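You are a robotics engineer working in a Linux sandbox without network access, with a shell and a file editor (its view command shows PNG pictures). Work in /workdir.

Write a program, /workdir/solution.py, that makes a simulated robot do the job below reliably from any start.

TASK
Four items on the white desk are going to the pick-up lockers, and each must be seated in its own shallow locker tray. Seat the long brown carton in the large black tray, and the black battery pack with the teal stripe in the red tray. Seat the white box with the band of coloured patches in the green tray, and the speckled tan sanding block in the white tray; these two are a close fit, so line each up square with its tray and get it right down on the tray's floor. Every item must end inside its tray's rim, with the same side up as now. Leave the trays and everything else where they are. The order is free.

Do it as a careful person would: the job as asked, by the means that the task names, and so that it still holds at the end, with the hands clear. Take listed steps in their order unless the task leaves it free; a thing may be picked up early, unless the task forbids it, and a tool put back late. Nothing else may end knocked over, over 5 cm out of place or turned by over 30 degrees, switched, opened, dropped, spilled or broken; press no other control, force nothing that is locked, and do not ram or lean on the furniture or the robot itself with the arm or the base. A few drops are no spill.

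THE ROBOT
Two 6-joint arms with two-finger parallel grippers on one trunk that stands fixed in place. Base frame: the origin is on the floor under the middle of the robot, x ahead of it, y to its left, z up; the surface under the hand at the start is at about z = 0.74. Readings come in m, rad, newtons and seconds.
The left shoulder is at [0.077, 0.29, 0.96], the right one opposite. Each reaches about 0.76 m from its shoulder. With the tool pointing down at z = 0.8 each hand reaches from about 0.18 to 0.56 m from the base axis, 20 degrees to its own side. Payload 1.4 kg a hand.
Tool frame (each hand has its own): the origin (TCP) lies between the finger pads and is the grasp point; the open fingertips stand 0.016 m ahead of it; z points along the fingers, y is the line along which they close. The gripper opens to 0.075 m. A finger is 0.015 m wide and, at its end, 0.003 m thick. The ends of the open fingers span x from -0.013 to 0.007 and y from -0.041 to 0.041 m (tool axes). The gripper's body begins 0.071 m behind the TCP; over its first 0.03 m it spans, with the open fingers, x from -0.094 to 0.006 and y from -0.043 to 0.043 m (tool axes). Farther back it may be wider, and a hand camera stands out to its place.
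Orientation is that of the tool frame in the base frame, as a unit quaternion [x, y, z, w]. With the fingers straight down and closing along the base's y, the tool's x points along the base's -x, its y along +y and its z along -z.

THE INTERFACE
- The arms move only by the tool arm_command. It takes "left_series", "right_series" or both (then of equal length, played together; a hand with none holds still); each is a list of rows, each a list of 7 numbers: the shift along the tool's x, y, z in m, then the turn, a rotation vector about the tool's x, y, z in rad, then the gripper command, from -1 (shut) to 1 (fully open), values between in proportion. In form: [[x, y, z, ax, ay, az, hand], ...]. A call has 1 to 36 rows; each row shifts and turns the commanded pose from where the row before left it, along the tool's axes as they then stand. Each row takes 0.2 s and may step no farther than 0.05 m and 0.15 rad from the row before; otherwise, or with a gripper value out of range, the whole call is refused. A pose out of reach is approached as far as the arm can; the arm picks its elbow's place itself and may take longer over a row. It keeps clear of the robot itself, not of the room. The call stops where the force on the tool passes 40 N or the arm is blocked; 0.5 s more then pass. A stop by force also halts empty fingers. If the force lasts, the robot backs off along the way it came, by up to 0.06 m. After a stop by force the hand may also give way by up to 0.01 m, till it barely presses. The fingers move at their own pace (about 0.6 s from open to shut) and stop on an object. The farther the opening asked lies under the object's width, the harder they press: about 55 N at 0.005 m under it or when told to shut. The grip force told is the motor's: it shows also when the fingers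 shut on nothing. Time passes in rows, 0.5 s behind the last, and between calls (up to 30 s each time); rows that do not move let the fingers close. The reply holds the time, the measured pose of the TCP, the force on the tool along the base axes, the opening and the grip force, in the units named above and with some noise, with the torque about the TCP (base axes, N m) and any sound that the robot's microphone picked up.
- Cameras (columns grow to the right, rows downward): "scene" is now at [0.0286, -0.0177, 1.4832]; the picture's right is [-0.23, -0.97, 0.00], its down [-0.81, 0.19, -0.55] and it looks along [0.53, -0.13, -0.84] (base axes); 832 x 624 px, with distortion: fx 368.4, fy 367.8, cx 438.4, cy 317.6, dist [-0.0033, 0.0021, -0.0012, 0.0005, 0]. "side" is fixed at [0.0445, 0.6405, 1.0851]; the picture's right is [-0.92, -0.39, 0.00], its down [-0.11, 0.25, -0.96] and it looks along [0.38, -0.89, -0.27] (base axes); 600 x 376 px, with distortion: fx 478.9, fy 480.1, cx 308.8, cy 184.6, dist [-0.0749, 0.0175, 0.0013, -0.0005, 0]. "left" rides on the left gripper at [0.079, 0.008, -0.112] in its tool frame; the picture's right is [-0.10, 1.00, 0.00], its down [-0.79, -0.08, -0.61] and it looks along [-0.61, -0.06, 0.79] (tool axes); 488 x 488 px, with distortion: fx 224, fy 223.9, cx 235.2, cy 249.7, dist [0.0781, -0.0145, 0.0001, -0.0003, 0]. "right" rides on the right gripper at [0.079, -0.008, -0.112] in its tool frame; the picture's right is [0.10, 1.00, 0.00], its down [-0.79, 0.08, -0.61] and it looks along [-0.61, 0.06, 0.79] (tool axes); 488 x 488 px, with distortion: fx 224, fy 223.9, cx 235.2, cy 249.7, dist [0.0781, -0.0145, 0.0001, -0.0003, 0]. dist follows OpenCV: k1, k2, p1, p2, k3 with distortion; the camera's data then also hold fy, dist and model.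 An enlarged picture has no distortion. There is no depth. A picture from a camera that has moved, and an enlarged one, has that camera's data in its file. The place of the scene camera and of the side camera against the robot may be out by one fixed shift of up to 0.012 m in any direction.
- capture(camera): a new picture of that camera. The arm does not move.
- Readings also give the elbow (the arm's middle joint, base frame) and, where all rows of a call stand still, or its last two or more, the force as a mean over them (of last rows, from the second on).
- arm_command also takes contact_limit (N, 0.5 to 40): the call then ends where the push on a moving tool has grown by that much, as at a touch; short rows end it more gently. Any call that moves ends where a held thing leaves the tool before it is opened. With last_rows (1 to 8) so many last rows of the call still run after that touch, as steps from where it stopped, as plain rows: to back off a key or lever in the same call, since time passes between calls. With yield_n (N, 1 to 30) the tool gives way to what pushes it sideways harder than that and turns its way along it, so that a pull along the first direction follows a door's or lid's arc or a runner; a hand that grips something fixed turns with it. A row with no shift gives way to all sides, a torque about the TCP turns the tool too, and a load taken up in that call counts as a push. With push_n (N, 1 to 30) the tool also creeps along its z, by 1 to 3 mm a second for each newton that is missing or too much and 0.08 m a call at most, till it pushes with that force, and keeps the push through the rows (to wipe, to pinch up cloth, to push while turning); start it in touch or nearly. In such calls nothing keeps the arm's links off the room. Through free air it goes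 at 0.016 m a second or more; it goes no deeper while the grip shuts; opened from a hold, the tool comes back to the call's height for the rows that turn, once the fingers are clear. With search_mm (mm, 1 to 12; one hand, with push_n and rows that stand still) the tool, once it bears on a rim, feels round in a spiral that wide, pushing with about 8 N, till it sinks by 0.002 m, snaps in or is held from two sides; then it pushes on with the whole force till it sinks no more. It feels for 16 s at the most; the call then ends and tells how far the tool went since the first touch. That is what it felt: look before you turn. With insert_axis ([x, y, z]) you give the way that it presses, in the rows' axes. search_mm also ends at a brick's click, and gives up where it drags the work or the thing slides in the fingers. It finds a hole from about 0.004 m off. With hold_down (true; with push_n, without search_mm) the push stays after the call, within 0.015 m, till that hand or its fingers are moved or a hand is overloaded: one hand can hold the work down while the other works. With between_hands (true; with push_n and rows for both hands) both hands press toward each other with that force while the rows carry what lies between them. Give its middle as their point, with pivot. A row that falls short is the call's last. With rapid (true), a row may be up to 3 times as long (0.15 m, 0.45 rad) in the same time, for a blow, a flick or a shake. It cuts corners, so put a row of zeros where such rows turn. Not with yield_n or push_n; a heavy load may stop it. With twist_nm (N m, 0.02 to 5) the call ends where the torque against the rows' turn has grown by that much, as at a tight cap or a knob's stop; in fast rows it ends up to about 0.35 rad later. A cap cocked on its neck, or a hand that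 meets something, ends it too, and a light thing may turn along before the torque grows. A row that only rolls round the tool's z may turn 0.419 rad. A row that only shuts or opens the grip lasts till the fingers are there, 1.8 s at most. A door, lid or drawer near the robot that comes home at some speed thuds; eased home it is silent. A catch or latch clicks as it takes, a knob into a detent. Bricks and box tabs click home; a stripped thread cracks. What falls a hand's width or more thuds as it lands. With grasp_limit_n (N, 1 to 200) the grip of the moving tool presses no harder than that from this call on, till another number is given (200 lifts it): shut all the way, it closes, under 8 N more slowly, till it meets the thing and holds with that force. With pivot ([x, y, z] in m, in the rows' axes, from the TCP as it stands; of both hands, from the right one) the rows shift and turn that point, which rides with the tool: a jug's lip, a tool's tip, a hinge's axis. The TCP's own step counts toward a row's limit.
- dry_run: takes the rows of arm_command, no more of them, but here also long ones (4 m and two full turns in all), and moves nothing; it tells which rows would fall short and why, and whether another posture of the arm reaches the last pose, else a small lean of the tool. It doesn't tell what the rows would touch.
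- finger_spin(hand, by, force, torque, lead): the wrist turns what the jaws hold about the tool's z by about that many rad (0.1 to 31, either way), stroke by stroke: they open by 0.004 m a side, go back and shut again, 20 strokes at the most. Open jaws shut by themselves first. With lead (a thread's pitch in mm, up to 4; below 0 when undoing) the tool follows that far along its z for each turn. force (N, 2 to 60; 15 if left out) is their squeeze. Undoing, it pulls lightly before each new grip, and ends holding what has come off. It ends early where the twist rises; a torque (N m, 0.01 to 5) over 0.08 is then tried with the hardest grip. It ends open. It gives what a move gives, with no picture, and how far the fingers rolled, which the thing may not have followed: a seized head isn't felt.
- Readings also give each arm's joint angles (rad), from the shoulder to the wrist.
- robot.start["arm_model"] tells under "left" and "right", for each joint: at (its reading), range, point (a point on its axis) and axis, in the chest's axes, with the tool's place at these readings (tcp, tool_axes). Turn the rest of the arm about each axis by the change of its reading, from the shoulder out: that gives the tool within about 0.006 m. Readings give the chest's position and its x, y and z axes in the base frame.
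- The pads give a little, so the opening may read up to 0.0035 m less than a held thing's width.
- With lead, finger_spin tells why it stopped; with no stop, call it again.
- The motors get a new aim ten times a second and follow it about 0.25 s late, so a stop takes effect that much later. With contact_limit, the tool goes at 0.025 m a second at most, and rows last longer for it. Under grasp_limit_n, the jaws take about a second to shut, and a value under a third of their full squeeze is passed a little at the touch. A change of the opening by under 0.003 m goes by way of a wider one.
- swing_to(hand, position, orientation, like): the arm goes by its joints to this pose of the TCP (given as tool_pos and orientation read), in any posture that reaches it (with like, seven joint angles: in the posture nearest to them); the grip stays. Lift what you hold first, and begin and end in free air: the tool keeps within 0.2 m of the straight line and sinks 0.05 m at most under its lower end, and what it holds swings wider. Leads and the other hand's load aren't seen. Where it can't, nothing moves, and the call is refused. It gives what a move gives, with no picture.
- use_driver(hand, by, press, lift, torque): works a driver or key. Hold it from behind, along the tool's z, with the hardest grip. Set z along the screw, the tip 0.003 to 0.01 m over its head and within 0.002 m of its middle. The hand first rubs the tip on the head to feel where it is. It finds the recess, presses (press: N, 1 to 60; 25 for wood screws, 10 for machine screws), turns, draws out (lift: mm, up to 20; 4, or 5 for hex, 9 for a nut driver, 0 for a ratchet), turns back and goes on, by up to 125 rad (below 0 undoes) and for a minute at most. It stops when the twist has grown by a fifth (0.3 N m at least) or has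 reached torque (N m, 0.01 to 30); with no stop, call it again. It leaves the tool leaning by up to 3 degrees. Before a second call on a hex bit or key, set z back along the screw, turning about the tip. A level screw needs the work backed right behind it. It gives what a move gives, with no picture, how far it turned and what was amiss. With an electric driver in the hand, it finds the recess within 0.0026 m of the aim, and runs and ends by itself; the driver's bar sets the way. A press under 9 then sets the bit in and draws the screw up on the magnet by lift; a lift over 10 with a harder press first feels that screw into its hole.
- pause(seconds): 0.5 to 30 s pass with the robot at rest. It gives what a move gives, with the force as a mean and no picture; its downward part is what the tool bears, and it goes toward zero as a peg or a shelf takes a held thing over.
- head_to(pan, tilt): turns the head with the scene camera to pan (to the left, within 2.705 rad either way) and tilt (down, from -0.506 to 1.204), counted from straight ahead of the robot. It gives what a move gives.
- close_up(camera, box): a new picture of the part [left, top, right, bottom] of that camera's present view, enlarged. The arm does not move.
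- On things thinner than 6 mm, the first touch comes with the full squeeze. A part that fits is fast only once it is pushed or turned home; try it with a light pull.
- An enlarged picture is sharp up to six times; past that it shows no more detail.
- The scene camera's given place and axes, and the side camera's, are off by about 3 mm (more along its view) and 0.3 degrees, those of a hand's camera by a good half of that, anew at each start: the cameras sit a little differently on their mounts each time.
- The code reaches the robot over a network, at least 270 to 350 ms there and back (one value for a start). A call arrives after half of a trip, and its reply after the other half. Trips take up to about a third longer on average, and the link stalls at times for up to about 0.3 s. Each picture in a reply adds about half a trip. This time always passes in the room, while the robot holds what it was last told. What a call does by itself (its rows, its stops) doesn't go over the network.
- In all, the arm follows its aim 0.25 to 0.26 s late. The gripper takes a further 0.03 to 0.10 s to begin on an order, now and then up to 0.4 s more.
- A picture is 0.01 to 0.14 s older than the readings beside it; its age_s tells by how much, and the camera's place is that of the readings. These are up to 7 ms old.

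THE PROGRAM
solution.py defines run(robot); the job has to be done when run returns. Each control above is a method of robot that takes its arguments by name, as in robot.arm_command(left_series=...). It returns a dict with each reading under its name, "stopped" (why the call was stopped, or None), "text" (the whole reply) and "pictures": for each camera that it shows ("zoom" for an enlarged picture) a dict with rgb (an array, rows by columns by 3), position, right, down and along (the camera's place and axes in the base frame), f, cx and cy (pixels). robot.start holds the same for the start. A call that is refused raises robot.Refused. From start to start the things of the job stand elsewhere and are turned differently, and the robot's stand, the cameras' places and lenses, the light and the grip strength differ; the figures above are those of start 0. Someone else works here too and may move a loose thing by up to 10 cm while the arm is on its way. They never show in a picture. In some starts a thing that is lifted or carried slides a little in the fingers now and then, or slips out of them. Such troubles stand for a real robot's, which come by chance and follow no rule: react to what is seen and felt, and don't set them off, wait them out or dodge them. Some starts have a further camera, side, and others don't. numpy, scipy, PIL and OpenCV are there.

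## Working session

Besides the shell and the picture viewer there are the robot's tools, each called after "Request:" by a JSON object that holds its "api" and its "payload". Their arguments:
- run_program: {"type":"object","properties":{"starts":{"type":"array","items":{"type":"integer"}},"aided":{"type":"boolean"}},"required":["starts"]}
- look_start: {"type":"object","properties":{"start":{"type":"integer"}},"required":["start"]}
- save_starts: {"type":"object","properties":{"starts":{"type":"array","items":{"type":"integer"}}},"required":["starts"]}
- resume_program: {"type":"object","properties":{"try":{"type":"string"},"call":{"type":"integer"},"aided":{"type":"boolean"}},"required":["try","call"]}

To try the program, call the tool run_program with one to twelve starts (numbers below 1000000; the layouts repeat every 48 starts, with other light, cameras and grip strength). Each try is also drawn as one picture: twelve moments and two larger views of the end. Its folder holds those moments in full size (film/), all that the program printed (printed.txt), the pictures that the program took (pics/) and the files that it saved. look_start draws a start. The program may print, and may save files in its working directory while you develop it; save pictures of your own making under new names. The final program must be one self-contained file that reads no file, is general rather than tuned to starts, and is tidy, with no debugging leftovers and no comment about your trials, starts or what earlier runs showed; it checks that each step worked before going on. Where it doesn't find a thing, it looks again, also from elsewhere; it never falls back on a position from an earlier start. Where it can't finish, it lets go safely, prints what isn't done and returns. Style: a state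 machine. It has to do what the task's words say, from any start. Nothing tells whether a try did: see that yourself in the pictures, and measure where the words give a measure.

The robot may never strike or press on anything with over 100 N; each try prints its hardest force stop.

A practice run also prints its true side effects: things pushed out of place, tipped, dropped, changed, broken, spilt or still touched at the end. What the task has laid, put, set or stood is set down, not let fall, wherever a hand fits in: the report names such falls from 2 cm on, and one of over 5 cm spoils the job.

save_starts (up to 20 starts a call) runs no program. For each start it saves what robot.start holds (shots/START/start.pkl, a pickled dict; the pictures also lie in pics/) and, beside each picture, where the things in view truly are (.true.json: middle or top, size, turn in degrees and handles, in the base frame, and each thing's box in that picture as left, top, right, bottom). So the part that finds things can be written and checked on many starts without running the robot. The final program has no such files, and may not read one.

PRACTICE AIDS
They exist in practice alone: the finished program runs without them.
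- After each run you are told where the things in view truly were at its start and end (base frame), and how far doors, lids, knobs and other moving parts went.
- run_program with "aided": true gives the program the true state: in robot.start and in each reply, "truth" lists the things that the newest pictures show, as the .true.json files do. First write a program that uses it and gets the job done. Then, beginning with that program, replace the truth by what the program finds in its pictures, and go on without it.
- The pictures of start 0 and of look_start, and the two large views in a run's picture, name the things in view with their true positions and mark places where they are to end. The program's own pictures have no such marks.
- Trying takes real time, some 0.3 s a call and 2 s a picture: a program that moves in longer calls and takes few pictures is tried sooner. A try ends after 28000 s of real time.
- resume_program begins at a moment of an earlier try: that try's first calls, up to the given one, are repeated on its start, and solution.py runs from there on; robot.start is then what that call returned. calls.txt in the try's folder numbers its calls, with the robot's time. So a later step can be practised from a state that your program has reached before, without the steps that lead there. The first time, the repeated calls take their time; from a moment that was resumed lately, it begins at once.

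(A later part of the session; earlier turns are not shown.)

Request:
{"api": "run_program", "payload": {"starts": [38,39,40,41,42,43,44,45,46,47]}}

```text
start 38: the program ran to its end; ended at 512 s after 313 calls; force stops 0; side effects: none; picture: runs/027_start38/film.png
truly, at the start (base frame, m): small carton middle [0.458, -0.117, 0.766], turned 2.0 degrees; scrap tray top [0.523, -0.268, 0.744], turned 3.0 degrees; box of colour swatches middle [0.552, 0.02, 0.762], turned 3.0 degrees; pass tray top [0.37, -0.005, 0.744], turned 0.0 degrees; sanding block middle [0.52, 0.1, 0.755], turned 0.0 degrees; bearing tray top [0.356, 0.106, 0.744], turned -19.0 degrees; battery pack middle [0.696, 0.039, 0.765], turned 92.0 degrees; reject tray top [0.674, -0.108, 0.744], turned -176.0 degrees; bearing tray middle [0.356, 0.106, 0.748], turned -19.0 degrees; pass tray middle [0.37, -0.005, 0.748], turned 0.0 degrees; printed feather ornament middle [0.467, 0.277, 0.804], turned -30.0 degrees; scrap tray middle [0.523, -0.268, 0.75], turned 3.0 degrees; reject tray middle [0.674, -0.108, 0.748], turned -176.0 degrees; computer mouse middle [0.515, 0.35, 0.763], turned -65.0 degrees; hair spray can cap middle [0.485, 0.45, 0.963], turned -82.0 degrees; hair spray can middle [0.485, 0.45, 0.855], turned -82.0 degrees
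truly, at the end (base frame, m): small carton middle [0.521, -0.268, 0.77], turned 3.0 degrees; scrap tray top [0.523, -0.268, 0.744], turned 3.0 degrees; box of colour swatches middle [0.369, -0.006, 0.766], turned 0.0 degrees; pass tray top [0.37, -0.005, 0.744], turned 0.0 degrees; sanding block middle [0.355, 0.109, 0.759], turned -19.0 degrees; bearing tray top [0.356, 0.106, 0.744], turned -19.0 degrees; battery pack middle [0.671, -0.11, 0.769], turned 92.0 degrees; reject tray top [0.674, -0.108, 0.744], turned -176.0 degrees; hair spray can cap middle [0.485, 0.45, 0.963], turned -82.0 degrees; left tent flap middle [0.361, -0.627, 1.138], turned to 0.0 degrees (shut 0.0, open 88.0); printed feather ornament middle [0.467, 0.277, 0.804], turned -30.0 degrees; hair spray can middle [0.485, 0.45, 0.855], turned -82.0 degrees; bearing tray middle [0.356, 0.106, 0.748], turned -19.0 degrees; computer mouse middle [0.515, 0.35, 0.763], turned -65.0 degrees
truly, parts that move: left tent flap turns from 0 (shut) to 88 (open) degrees: 0 at the start, 0 to 0 on the way, 0 at the end; table lamp switch turns from -19 (shut) to 19 (open) degrees: 19 at the start, 19 to 19 on the way, 19 at the end; computer tower power button slides from 0 (shut) to 3 (open) mm: -0 at the start, -0 to -0 on the way, -0 at the end
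All four items are seated.

start 39: the program ran to its end; ended at 571 s after 360 calls; force stops 0; side effects: none; picture: runs/027_start39/film.png
truly, at the start (base frame, m): small carton middle [0.447, -0.123, 0.766], turned -19.0 degrees; scrap tray top [0.455, -0.259, 0.744], turned 2.0 degrees; box of colour swatches middle [0.56, -0.005, 0.762], turned 0.0 degrees; pass tray top [0.42, -0.005, 0.744], turned 0.0 degrees; sanding block middle [0.601, 0.109, 0.755], turned -147.0 degrees; bearing tray top [0.408, 0.099, 0.744], turned 179.0 degrees; battery pack middle [0.705, -0.024, 0.765], turned -61.0 degrees; reject tray top [0.692, -0.17, 0.744], turned -34.0 degrees; bearing tray middle [0.408, 0.099, 0.748], turned 179.0 degrees; pass tray middle [0.42, -0.005, 0.748], turned 0.0 degrees; scrap tray middle [0.455, -0.259, 0.75], turned 2.0 degrees; printed feather ornament middle [0.517, 0.277, 0.804], turned -30.0 degrees; computer mouse middle [0.565, 0.35, 0.763], turned -65.0 degrees; hair spray can cap middle [0.535, 0.45, 0.963], turned -82.0 degrees; reject tray middle [0.692, -0.17, 0.748], turned -34.0 degrees; hair spray can middle [0.535, 0.45, 0.855], turned -82.0 degrees
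truly, at the end (base frame, m): small carton middle [0.455, -0.259, 0.77], turned 2.0 degrees; scrap tray top [0.455, -0.259, 0.744], turned 2.0 degrees; box of colour swatches middle [0.42, -0.007, 0.766], turned 0.0 degrees; pass tray top [0.42, -0.005, 0.744], turned 0.0 degrees; sanding block middle [0.409, 0.1, 0.759], turned 179.0 degrees; bearing tray top [0.41, 0.099, 0.744], turned 179.0 degrees; battery pack middle [0.687, -0.171, 0.769], turned -125.0 degrees; reject tray top [0.692, -0.17, 0.744], turned -34.0 degrees; hair spray can cap middle [0.535, 0.45, 0.963], turned -82.0 degrees; left tent flap middle [0.411, -0.627, 1.138], turned to 0.0 degrees (shut 0.0, open 88.0); left tent left zip middle [0.401, -0.408, 1.413], slid to 0.0 (shut 0.0, open 0.637); printed feather ornament middle [0.517, 0.277, 0.804], turned -30.0 degrees; scrap tray middle [0.455, -0.259, 0.75], turned 2.0 degrees; hair spray can middle [0.535, 0.45, 0.855], turned -82.0 degrees; bearing tray middle [0.41, 0.099, 0.748], turned 179.0 degrees
truly, parts that move: left tent flap turns from 0 (shut) to 88 (open) degrees: 0 at the start, 0 to 0 on the way, 0 at the end; table lamp switch turns from -19 (shut) to 19 (open) degrees: 19 at the start, 19 to 19 on the way, 19 at the end; computer tower power button slides from 0 (shut) to 3 (open) mm: -0 at the start, -0 to -0 on the way, -0 at the end; left tent hem turns from 0 (shut) to 88 (open) degrees: 0 at the start, 0 to 0 on the way, 0 at the end; left tent left zip slides from 0 (shut) to 637 (open) mm: 0 at the start, 0 to 0 on the way, 0 at the end
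All four items are seated.

start 40: the program ran to its end; ended at 662 s after 415 calls; force stops 0; side effects: none; picture: runs/027_start40/film.png
truly, at the start (base frame, m): small carton middle [0.445, -0.075, 0.766], turned 2.0 degrees; scrap tray top [0.472, -0.2, 0.744], turned 176.0 degrees; box of colour swatches middle [0.56, 0.045, 0.762], turned 0.0 degrees; pass tray top [0.412, 0.026, 0.744], turned 8.0 degrees; sanding block middle [0.58, 0.153, 0.755], turned 74.0 degrees; bearing tray top [0.433, 0.134, 0.744], turned -2.0 degrees; battery pack middle [0.722, 0.137, 0.765], turned 92.0 degrees; reject tray top [0.684, -0.02, 0.744], turned -102.0 degrees; left tent flap middle [0.411, -0.577, 1.138], turned to 0.0 degrees (shut 0.0, open 88.0); bearing tray middle [0.433, 0.134, 0.748], turned -2.0 degrees; pass tray middle [0.412, 0.026, 0.748], turned 8.0 degrees; left tent hem middle [0.411, -0.578, 0.78], turned to 0.0 degrees (shut 0.0, open 88.0); printed feather ornament middle [0.517, 0.327, 0.804], turned -30.0 degrees; hair spray can cap middle [0.535, 0.5, 0.963], turned -82.0 degrees; left tent left zip middle [0.401, -0.358, 1.413], slid to 0.0 (shut 0.0, open 0.637); scrap tray middle [0.472, -0.2, 0.75], turned 176.0 degrees
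truly, at the end (base frame, m): small carton middle [0.472, -0.2, 0.77], turned -4.0 degrees; scrap tray top [0.472, -0.2, 0.744], turned 176.0 degrees; box of colour swatches middle [0.41, 0.027, 0.766], turned 8.0 degrees; pass tray top [0.412, 0.026, 0.744], turned 8.0 degrees; sanding block middle [0.435, 0.133, 0.759], turned -3.0 degrees; bearing tray top [0.435, 0.135, 0.744], turned -3.0 degrees; battery pack middle [0.676, -0.023, 0.769], turned 167.0 degrees; reject tray top [0.683, -0.02, 0.744], turned -102.0 degrees; left tent flap middle [0.411, -0.577, 1.138], turned to 0.0 degrees (shut 0.0, open 88.0); hair spray can cap middle [0.535, 0.5, 0.963], turned -82.0 degrees; left tent left zip middle [0.401, -0.358, 1.413], slid to 0.0 (shut 0.0, open 0.637); printed feather ornament middle [0.517, 0.327, 0.804], turned -30.0 degrees; scrap tray middle [0.472, -0.2, 0.75], turned 176.0 degrees; bearing tray middle [0.435, 0.135, 0.748], turned -3.0 degrees; hair spray can middle [0.535, 0.5, 0.855], turned -82.0 degrees; left tent hem middle [0.411, -0.578, 0.78], turned to 0.0 degrees (shut 0.0, open 88.0)
truly, parts that move: left tent flap turns from 0 (shut) to 88 (open) degrees: 0 at the start, 0 to 0 on the way, 0 at the end; left tent hem turns from 0 (shut) to 88 (open) degrees: 0 at the start, 0 to 0 on the way, 0 at the end; left tent left zip slides from 0 (shut) to 637 (open) mm: 0 at the start, 0 to 0 on the way, 0 at the end; computer tower power button slides from 0 (shut) to 3 (open) mm: -0 at the start, -0 to -0 on the way, -0 at the end; table lamp switch turns from -19 (shut) to 19 (open) degrees: 19 at the start, 19 to 19 on the way, 19 at the end
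All four items are seated.

start 41: the program ran to its end; ended at 697 s after 438 calls; force stops 0; side effects: none; picture: runs/027_start41/film.png
truly, at the start (base frame, m): small carton middle [0.468, -0.102, 0.766], turned -170.0 degrees; scrap tray top [0.441, -0.233, 0.744], turned -2.0 degrees; box of colour swatches middle [0.56, -0.005, 0.762], turned 0.0 degrees; pass tray top [0.42, -0.005, 0.744], turned 0.0 degrees; sanding block middle [0.56, 0.076, 0.755], turned -8.0 degrees; bearing tray top [0.42, 0.095, 0.744], turned 0.0 degrees; battery pack middle [0.676, 0.064, 0.765], turned 16.0 degrees; reject tray top [0.671, -0.197, 0.744], turned 105.0 degrees; bearing tray middle [0.42, 0.095, 0.748], turned 0.0 degrees; pass tray middle [0.42, -0.005, 0.748], turned 0.0 degrees; scrap tray middle [0.441, -0.233, 0.75], turned -2.0 degrees; printed feather ornament middle [0.517, 0.277, 0.804], turned -30.0 degrees; computer mouse middle [0.565, 0.35, 0.763], turned -65.0 degrees; hair spray can cap middle [0.535, 0.45, 0.963], turned -82.0 degrees; hair spray can middle [0.535, 0.45, 0.855], turned -82.0 degrees; reject tray middle [0.671, -0.197, 0.748], turned 105.0 degrees
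truly, at the end (base frame, m): small carton middle [0.44, -0.233, 0.77], turned 178.0 degrees; scrap tray top [0.441, -0.233, 0.744], turned -2.0 degrees; box of colour swatches middle [0.417, -0.007, 0.766], turned 0.0 degrees; pass tray top [0.42, -0.005, 0.744], turned 0.0 degrees; sanding block middle [0.421, 0.096, 0.759], turned 1.0 degrees; bearing tray top [0.422, 0.094, 0.744], turned 1.0 degrees; battery pack middle [0.662, -0.198, 0.769], turned 16.0 degrees; reject tray top [0.67, -0.197, 0.744], turned 105.0 degrees; hair spray can cap middle [0.535, 0.45, 0.963], turned -82.0 degrees; left tent flap middle [0.411, -0.627, 1.138], turned to 0.0 degrees (shut 0.0, open 88.0); scrap tray middle [0.441, -0.233, 0.75], turned -2.0 degrees; printed feather ornament middle [0.517, 0.277, 0.804], turned -30.0 degrees; hair spray can middle [0.535, 0.45, 0.855], turned -82.0 degrees; bearing tray middle [0.422, 0.094, 0.748], turned 1.0 degrees
truly, parts that move: left tent flap turns from 0 (shut) to 88 (open) degrees: 0 at the start, 0 to 0 on the way, 0 at the end; left tent left zip slides from 0 (shut) to 637 (open) mm: 0 at the start, 0 to 0 on the way, 0 at the end; table lamp switch turns from -19 (shut) to 19 (open) degrees: 19 at the start, 19 to 19 on the way, 19 at the end; left tent hem turns from 0 (shut) to 88 (open) degrees: 0 at the start, 0 to 0 on the way, 0 at the end
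All four items are seated.

start 42: the program ran to its end; ended at 509 s after 328 calls; force stops 0; side effects: none; picture: runs/027_start42/film.png
truly, at the start (base frame, m): small carton middle [0.418, -0.131, 0.766], turned 177.0 degrees; scrap tray top [0.426, -0.283, 0.744], turned 1.0 degrees; box of colour swatches middle [0.51, -0.005, 0.762], turned 0.0 degrees; pass tray top [0.37, -0.005, 0.744], turned 0.0 degrees; sanding block middle [0.52, 0.1, 0.755], turned 0.0 degrees; bearing tray top [0.37, 0.095, 0.744], turned 0.0 degrees; battery pack middle [0.658, 0.038, 0.765], turned -142.0 degrees; reject tray top [0.633, -0.125, 0.744], turned -122.0 degrees; scrap tray middle [0.426, -0.283, 0.75], turned 1.0 degrees; bearing tray middle [0.37, 0.095, 0.748], turned 0.0 degrees; pass tray middle [0.37, -0.005, 0.748], turned 0.0 degrees; printed feather ornament middle [0.467, 0.277, 0.804], turned -30.0 degrees; reject tray middle [0.633, -0.125, 0.748], turned -122.0 degrees; hair spray can cap middle [0.485, 0.45, 0.963], turned -82.0 degrees; left tent hem middle [0.361, -0.628, 0.78], turned to 0.0 degrees (shut 0.0, open 88.0); left tent flap middle [0.361, -0.627, 1.138], turned to 0.0 degrees (shut 0.0, open 88.0)
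truly, at the end (base frame, m): small carton middle [0.427, -0.275, 0.77], turned -178.0 degrees; scrap tray top [0.426, -0.283, 0.744], turned 1.0 degrees; box of colour swatches middle [0.368, -0.005, 0.766], turned 0.0 degrees; pass tray top [0.37, -0.005, 0.744], turned 0.0 degrees; sanding block middle [0.368, 0.097, 0.759], turned 0.0 degrees; bearing tray top [0.37, 0.095, 0.744], turned 0.0 degrees; battery pack middle [0.637, -0.126, 0.769], turned -34.0 degrees; reject tray top [0.633, -0.125, 0.744], turned -122.0 degrees; hair spray can cap middle [0.485, 0.45, 0.963], turned -82.0 degrees; left tent flap middle [0.361, -0.627, 1.138], turned to 0.0 degrees (shut 0.0, open 88.0); printed feather ornament middle [0.467, 0.277, 0.804], turned -30.0 degrees; hair spray can middle [0.485, 0.45, 0.855], turned -82.0 degrees; scrap tray middle [0.426, -0.283, 0.75], turned 1.0 degrees; bearing tray middle [0.37, 0.095, 0.748], turned 0.0 degrees; computer mouse middle [0.515, 0.35, 0.763], turned -65.0 degrees
truly, parts that move: left tent hem turns from 0 (shut) to 88 (open) degrees: 0 at the start, 0 to 0 on the way, 0 at the end; left tent flap turns from 0 (shut) to 88 (open) degrees: 0 at the start, 0 to 0 on the way, 0 at the end; table lamp switch turns from -19 (shut) to 19 (open) degrees: 19 at the start, 19 to 19 on the way, 19 at the end
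All four items are seated.

start 43: the program ran to its end; ended at 24 s after 15 calls; force stops 0; side effects: none; picture: runs/027_start43/film.png
truly, at the start (base frame, m): small carton middle [0.281, -0.353, 0.766], turned -39.0 degrees; scrap tray top [0.219, -0.445, 0.744], turned -45.0 degrees; box of colour swatches middle [0.436, -0.325, 0.762], turned 82.0 degrees; pass tray top [0.349, -0.229, 0.744], turned 137.0 degrees; sanding block middle [0.6, -0.303, 0.755], turned -47.0 degrees; bearing tray top [0.426, -0.141, 0.744], turned 155.0 degrees; battery pack middle [0.533, -0.499, 0.765], turned -48.0 degrees; reject tray top [0.395, -0.541, 0.744], turned -106.0 degrees; pass tray middle [0.349, -0.229, 0.748], turned 137.0 degrees; bearing tray middle [0.426, -0.141, 0.748], turned 155.0 degrees; scrap tray middle [0.219, -0.445, 0.75], turned -45.0 degrees; reject tray middle [0.395, -0.541, 0.748], turned -106.0 degrees; printed feather ornament middle [0.632, -0.099, 0.804], turned -75.0 degrees
truly, at the end (base frame, m): small carton middle [0.281, -0.353, 0.766], turned -39.0 degrees; scrap tray top [0.219, -0.445, 0.744], turned -45.0 degrees; box of colour swatches middle [0.436, -0.325, 0.762], turned 82.0 degrees; pass tray top [0.349, -0.229, 0.744], turned 137.0 degrees; sanding block middle [0.6, -0.303, 0.755], turned -47.0 degrees; bearing tray top [0.426, -0.141, 0.744], turned 155.0 degrees; battery pack middle [0.533, -0.499, 0.765], turned -48.0 degrees; reject tray top [0.395, -0.541, 0.744], turned -106.0 degrees; scrap tray middle [0.219, -0.445, 0.75], turned -45.0 degrees; pass tray middle [0.349, -0.229, 0.748], turned 137.0 degrees; bearing tray middle [0.426, -0.141, 0.748], turned 155.0 degrees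; reject tray middle [0.395, -0.541, 0.748], turned -106.0 degrees
Not done: the white box is not seated in the green tray.
Not done: the sanding block is not seated in the white tray.
Not done: the carton is not seated in the black tray.
Not done: the battery is not seated in the red tray.

start 44: the program ran to its end; ended at 462 s after 303 calls; force stops 0; side effects: none; picture: runs/027_start44/film.png
truly, at the start (base frame, m): small carton middle [0.441, -0.08, 0.766], turned -13.0 degrees; scrap tray top [0.363, -0.234, 0.744], turned 169.0 degrees; box of colour swatches middle [0.462, 0.052, 0.762], turned 26.0 degrees; pass tray top [0.32, 0.045, 0.744], turned 0.0 degrees; sanding block middle [0.47, 0.15, 0.755], turned 0.0 degrees; bearing tray top [0.332, 0.167, 0.744], turned -4.0 degrees; battery pack middle [0.614, 0.105, 0.765], turned -25.0 degrees; reject tray top [0.622, -0.109, 0.744], turned 116.0 degrees; bearing tray middle [0.332, 0.167, 0.748], turned -4.0 degrees; printed feather ornament middle [0.417, 0.327, 0.804], turned -30.0 degrees; pass tray middle [0.32, 0.045, 0.748], turned 0.0 degrees; scrap tray middle [0.363, -0.234, 0.75], turned 169.0 degrees; computer mouse middle [0.465, 0.4, 0.763], turned -65.0 degrees; hair spray can middle [0.435, 0.5, 0.855], turned -82.0 degrees; table lamp middle [0.645, 0.456, 0.981], turned -76.0 degrees; table lamp switch middle [0.666, 0.371, 0.774], turned to 19.0 degrees (shut -19.0, open 19.0)
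truly, at the end (base frame, m): small carton middle [0.361, -0.23, 0.77], turned -11.0 degrees; scrap tray top [0.363, -0.234, 0.744], turned 169.0 degrees; box of colour swatches middle [0.32, 0.045, 0.766], turned 0.0 degrees; pass tray top [0.32, 0.045, 0.744], turned 0.0 degrees; sanding block middle [0.333, 0.168, 0.759], turned -4.0 degrees; bearing tray top [0.334, 0.167, 0.744], turned -4.0 degrees; battery pack middle [0.616, -0.111, 0.769], turned -148.0 degrees; reject tray top [0.621, -0.109, 0.744], turned 116.0 degrees; left tent flap middle [0.311, -0.577, 1.138], turned to 0.0 degrees (shut 0.0, open 88.0); hair spray can cap middle [0.435, 0.5, 0.963], turned -82.0 degrees; printed feather ornament middle [0.417, 0.327, 0.804], turned -30.0 degrees; scrap tray middle [0.363, -0.234, 0.75], turned 169.0 degrees; hair spray can middle [0.435, 0.5, 0.855], turned -82.0 degrees; bearing tray middle [0.334, 0.167, 0.748], turned -4.0 degrees; left tent hem middle [0.311, -0.578, 0.78], turned to 0.0 degrees (shut 0.0, open 88.0); computer mouse middle [0.465, 0.4, 0.763], turned -65.0 degrees
truly, parts that move: table lamp switch turns from -19 (shut) to 19 (open) degrees: 19 at the start, 19 to 19 on the way, 19 at the end; left tent flap turns from 0 (shut) to 88 (open) degrees: 0 at the start, 0 to 0 on the way, 0 at the end; left tent hem turns from 0 (shut) to 88 (open) degrees: 0 at the start, 0 to 0 on the way, 0 at the end
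All four items are seated.

start 45: the program ran to its end; ended at 643 s after 406 calls; force stops 0; side effects: none; picture: runs/027_start45/film.png
truly, at the start (base frame, m): small carton middle [0.468, -0.017, 0.766], turned -15.0 degrees; scrap tray top [0.485, -0.16, 0.744], turned -169.0 degrees; box of colour swatches middle [0.57, 0.096, 0.762], turned 163.0 degrees; pass tray top [0.42, 0.095, 0.744], turned 0.0 degrees; sanding block middle [0.639, 0.216, 0.755], turned 3.0 degrees; bearing tray top [0.42, 0.195, 0.744], turned 0.0 degrees; battery pack middle [0.746, 0.117, 0.765], turned -96.0 degrees; reject tray top [0.686, -0.062, 0.744], turned 61.0 degrees; bearing tray middle [0.42, 0.195, 0.748], turned 0.0 degrees; pass tray middle [0.42, 0.095, 0.748], turned 0.0 degrees; scrap tray middle [0.485, -0.16, 0.75], turned -169.0 degrees; printed feather ornament middle [0.517, 0.377, 0.804], turned -30.0 degrees; computer mouse middle [0.565, 0.45, 0.763], turned -65.0 degrees; hair spray can middle [0.535, 0.55, 0.855], turned -82.0 degrees; reject tray middle [0.686, -0.062, 0.748], turned 61.0 degrees
truly, at the end (base frame, m): small carton middle [0.486, -0.162, 0.77], turned 11.0 degrees; scrap tray top [0.485, -0.16, 0.744], turned -169.0 degrees; box of colour swatches middle [0.418, 0.094, 0.766], turned 180.0 degrees; pass tray top [0.42, 0.095, 0.744], turned 0.0 degrees; sanding block middle [0.419, 0.197, 0.759], turned 0.0 degrees; bearing tray top [0.42, 0.195, 0.744], turned 0.0 degrees; battery pack middle [0.675, -0.06, 0.769], turned -31.0 degrees; reject tray top [0.683, -0.061, 0.744], turned 60.0 degrees; left tent flap middle [0.411, -0.527, 1.138], turned to 0.0 degrees (shut 0.0, open 88.0); bearing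 tray middle [0.42, 0.195, 0.748], turned 0.0 degrees; printed feather ornament middle [0.517, 0.377, 0.804], turned -30.0 degrees; hair spray can cap middle [0.535, 0.55, 0.963], turned -82.0 degrees; left tent hem middle [0.411, -0.528, 0.78], turned to 0.0 degrees (shut 0.0, open 88.0); pass tray middle [0.42, 0.095, 0.748], turned 0.0 degrees
truly, parts that move: left tent flap turns from 0 (shut) to 88 (open) degrees: 0 at the start, 0 to 0 on the way, 0 at the end; left tent hem turns from 0 (shut) to 88 (open) degrees: 0 at the start, 0 to 0 on the way, 0 at the end; table lamp switch turns from -19 (shut) to 19 (open) degrees: 19 at the start, 19 to 19 on the way, 19 at the end
All four items are seated.

start 46: the program ran to its end; ended at 634 s after 395 calls; force stops 0; side effects: none; picture: runs/027_start46/film.png
truly, at the start (base frame, m): small carton middle [0.336, -0.041, 0.766], turned 177.0 degrees; scrap tray top [0.432, -0.243, 0.744], turned 2.0 degrees; box of colour swatches middle [0.472, -0.087, 0.762], turned -79.0 degrees; pass tray top [0.32, 0.045, 0.744], turned 0.0 degrees; sanding block middle [0.482, 0.165, 0.755], turned 14.0 degrees; bearing tray top [0.32, 0.145, 0.744], turned 0.0 degrees; battery pack middle [0.647, 0.086, 0.765], turned -7.0 degrees; reject tray top [0.602, -0.076, 0.744], turned -45.0 degrees; scrap tray middle [0.432, -0.243, 0.75], turned 2.0 degrees; bearing tray middle [0.32, 0.145, 0.748], turned 0.0 degrees; pass tray middle [0.32, 0.045, 0.748], turned 0.0 degrees; printed feather ornament middle [0.417, 0.327, 0.804], turned -30.0 degrees; reject tray middle [0.602, -0.076, 0.748], turned -45.0 degrees; hair spray can cap middle [0.435, 0.5, 0.963], turned -82.0 degrees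; computer mouse middle [0.465, 0.4, 0.763], turned -65.0 degrees; hair spray can middle [0.435, 0.5, 0.855], turned -82.0 degrees
truly, at the end (base frame, m): small carton middle [0.432, -0.23, 0.77], turned 178.0 degrees; scrap tray top [0.432, -0.243, 0.744], turned 2.0 degrees; box of colour swatches middle [0.319, 0.044, 0.766], turned 0.0 degrees; pass tray top [0.32, 0.045, 0.744], turned 0.0 degrees; sanding block middle [0.321, 0.147, 0.759], turned 1.0 degrees; bearing tray top [0.321, 0.145, 0.744], turned 1.0 degrees; battery pack middle [0.602, -0.075, 0.769], turned 45.0 degrees; reject tray top [0.602, -0.076, 0.744], turned -45.0 degrees; left tent flap middle [0.311, -0.577, 1.138], turned to 0.0 degrees (shut 0.0, open 88.0); hair spray can cap middle [0.435, 0.5, 0.963], turned -82.0 degrees; printed feather ornament middle [0.417, 0.327, 0.804], turned -30.0 degrees; bearing tray middle [0.321, 0.145, 0.748], turned 1.0 degrees; hair spray can middle [0.435, 0.5, 0.855], turned -82.0 degrees; scrap tray middle [0.432, -0.243, 0.75], turned 2.0 degrees; computer mouse middle [0.465, 0.4, 0.763], turned -65.0 degrees; left tent hem middle [0.311, -0.578, 0.78], turned to 0.0 degrees (shut 0.0, open 88.0)
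truly, parts that move: left tent flap turns from 0 (shut) to 88 (open) degrees: 0 at the start, 0 to 0 on the way, 0 at the end; left tent hem turns from 0 (shut) to 88 (open) degrees: 0 at the start, 0 to 0 on the way, 0 at the end; table lamp switch turns from -19 (shut) to 19 (open) degrees: 19 at the start, 19 to 19 on the way, 19 at the end
All four items are seated.

start 47: the program ran to its end; ended at 670 s after 425 calls; force stops 0; side effects: none; picture: runs/027_start47/film.png
truly, at the start (base frame, m): small carton middle [0.412, -0.162, 0.766], turned -3.0 degrees; scrap tray top [0.457, -0.294, 0.744], turned -3.0 degrees; box of colour swatches middle [0.547, -0.026, 0.762], turned 173.0 degrees; pass tray top [0.392, -0.018, 0.744], turned 99.0 degrees; sanding block middle [0.567, 0.121, 0.755], turned 178.0 degrees; bearing tray top [0.433, 0.11, 0.744], turned 5.0 degrees; battery pack middle [0.695, -0.043, 0.765], turned 61.0 degrees; reject tray top [0.683, -0.192, 0.744], turned -129.0 degrees; bearing tray middle [0.433, 0.11, 0.748], turned 5.0 degrees; pass tray middle [0.392, -0.018, 0.748], turned 99.0 degrees; printed feather ornament middle [0.517, 0.277, 0.804], turned -30.0 degrees; scrap tray middle [0.457, -0.294, 0.75], turned -3.0 degrees; computer mouse middle [0.565, 0.35, 0.763], turned -65.0 degrees; hair spray can cap middle [0.535, 0.45, 0.963], turned -82.0 degrees; hair spray can middle [0.535, 0.45, 0.855], turned -82.0 degrees
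truly, at the end (base frame, m): small carton middle [0.444, -0.29, 0.77], turned -3.0 degrees; scrap tray top [0.457, -0.294, 0.744], turned -3.0 degrees; box of colour swatches middle [0.392, -0.018, 0.766], turned -81.0 degrees; pass tray top [0.392, -0.018, 0.744], turned 99.0 degrees; sanding block middle [0.432, 0.111, 0.759], turned -174.0 degrees; bearing tray top [0.434, 0.11, 0.744], turned 6.0 degrees; battery pack middle [0.677, -0.188, 0.769], turned 141.0 degrees; reject tray top [0.683, -0.193, 0.744], turned -129.0 degrees; hair spray can cap middle [0.535, 0.45, 0.963], turned -82.0 degrees; left tent flap middle [0.411, -0.627, 1.138], turned to 0.0 degrees (shut 0.0, open 88.0); left tent left zip middle [0.401, -0.408, 1.413], slid to 0.0 (shut 0.0, open 0.637); printed feather ornament middle [0.517, 0.277, 0.804], turned -30.0 degrees; hair spray can middle [0.535, 0.45, 0.855], turned -82.0 degrees; scrap tray middle [0.457, -0.294, 0.75], turned -3.0 degrees; bearing tray middle [0.434, 0.11, 0.748], turned 6.0 degrees
truly, parts that move: left tent flap turns from 0 (shut) to 88 (open) degrees: 0 at the start, 0 to 0 on the way, 0 at the end; left tent left zip slides from 0 (shut) to 637 (open) mm: 0 at the start, 0 to 0 on the way, 0 at the end; computer tower power button slides from 0 (shut) to 3 (open) mm: -0 at the start, -0 to -0 on the way, -0 at the end; table lamp switch turns from -19 (shut) to 19 (open) degrees: 19 at the start, 19 to 19 on the way, 19 at the end; left tent hem turns from 0 (shut) to 88 (open) degrees: 0 at the start, 0 to 0 on the way, 0 at the end
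All four items are seated.
```

```bash
cd /workdir && ls && ls runs | tail -20 && wc -l src/* && ls runs/027_start43 runs/027_start43/pics && cat runs/027_start43/printed.txt runs/027_start43/calls.txt
```

```text
build.sh
c1.py
cn.py
cn2.py
corner_cases.pkl
cr.py
d1.py
d2.py
d3.py
d4.py
d5.py
dev.py
e1.py
e2.py
e3.py
e4.py
ed.py
exp1.py
exp2.py
explib.py
f1.py
f2.py
f3.py
f4.py
f5.py
final_021.py
final_027.py
fix2.py
fr.py
g1.py
hand_fits.pkl
ih.py
ih2.py
ih3.py
kin.py
lay.py
layouts.pkl
mc.py
mc1.txt
mc2.txt
ms.py
p1.py
p2.py
p3.py
p4.py
p5.py
p5a.txt
p5b.txt
pics
q1.py
q2.py
q3.py
q4.py
r1.py
rl.py
rs.py
rs2.py
runs
s2.py
shots
solution.py
sq.py
sqA.txt
sqA_battery.txt
sqA_block.txt
sqSL.txt
sqTLFRM_battery.txt
sqTLFRM_block.txt
sqTLFR_battery.txt
sqTLFR_block.txt
sqTLF_block.txt
sqTLM_block.txt
sqTL_block.txt
sqTSLM_block.txt
sqTSL_block.txt
sqT_block.txt
sq_A_battery.pkl
sq_A_block.pkl
sq_SL_block.pkl
sq_TLFRM_battery.pkl
sq_TLFRM_block.pkl
sq_TLFR_battery.pkl
sq_TLFR_block.pkl
sq_TLF_block.pkl
sq_TLM_block.pkl
sq_TL_block.pkl
sq_TSLM_block.pkl
sq_TSL_block.pkl
sq_T_block.pkl
src
src_v1
src_v2
src_v3
src_v4
src_v5
src_v6
src_v7
src_v8
st.py
start0
sv.py
t1.py
t2.py
t3.py
t4.py
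t5.py
tab.py
tidy1.py
tm.py
tw.py
u1.py
u2.py
u3.py
util.py
v
var.py
023_start84
023_start85
024_start67
025_start67
026_start115
026_start119
026_start132
026_start167
026_start67
026_start84
027_start38
027_start39
027_start40
027_start41
027_start42
027_start43
027_start44
027_start45
027_start46
027_start47
  147 src/a_head.py
  387 src/b_vision.py
  104 src/c_survey.py
   39 src/d_hand.py
  249 src/e_arm.py
  192 src/f_desk.py
  265 src/g_plan.py
  453 src/h_job.py
  101 src/z_dev.py
 1937 total
runs/027_start43:
calls.txt
film
film.png
pics
printed.txt
solution.py

runs/027_start43/pics:
000_left.json
000_left.png
000_right.json
000_right.png
000_scene.json
000_scene.png
000_side.json
000_side.png
010_scene.json
010_scene.png
011_zoom.json
011_zoom.png
013_scene.json
013_scene.png
014_zoom.json
014_zoom.png
016_scene.json
016_scene.png
017_zoom.json
017_zoom.png
Not done: the white box is not seated in the green tray.
Not done: the sanding block is not seated in the white tray.
Not done: the carton is not seated in the black tray.
Not done: the battery is not seated in the red tray.
1 1.2 s pause
2 8.4 s arm_command
3 9.8 s pause
4 11.1 s pause
5 15.1 s arm_command
6 16.5 s pause
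7 18.1 s head_to
8 18.4 s capture
9 18.9 s close_up
10 20.5 s head_to
11 20.8 s capture
12 21.4 s close_up
13 23.1 s head_to
14 23.4 s capture
15 23.9 s close_up
```

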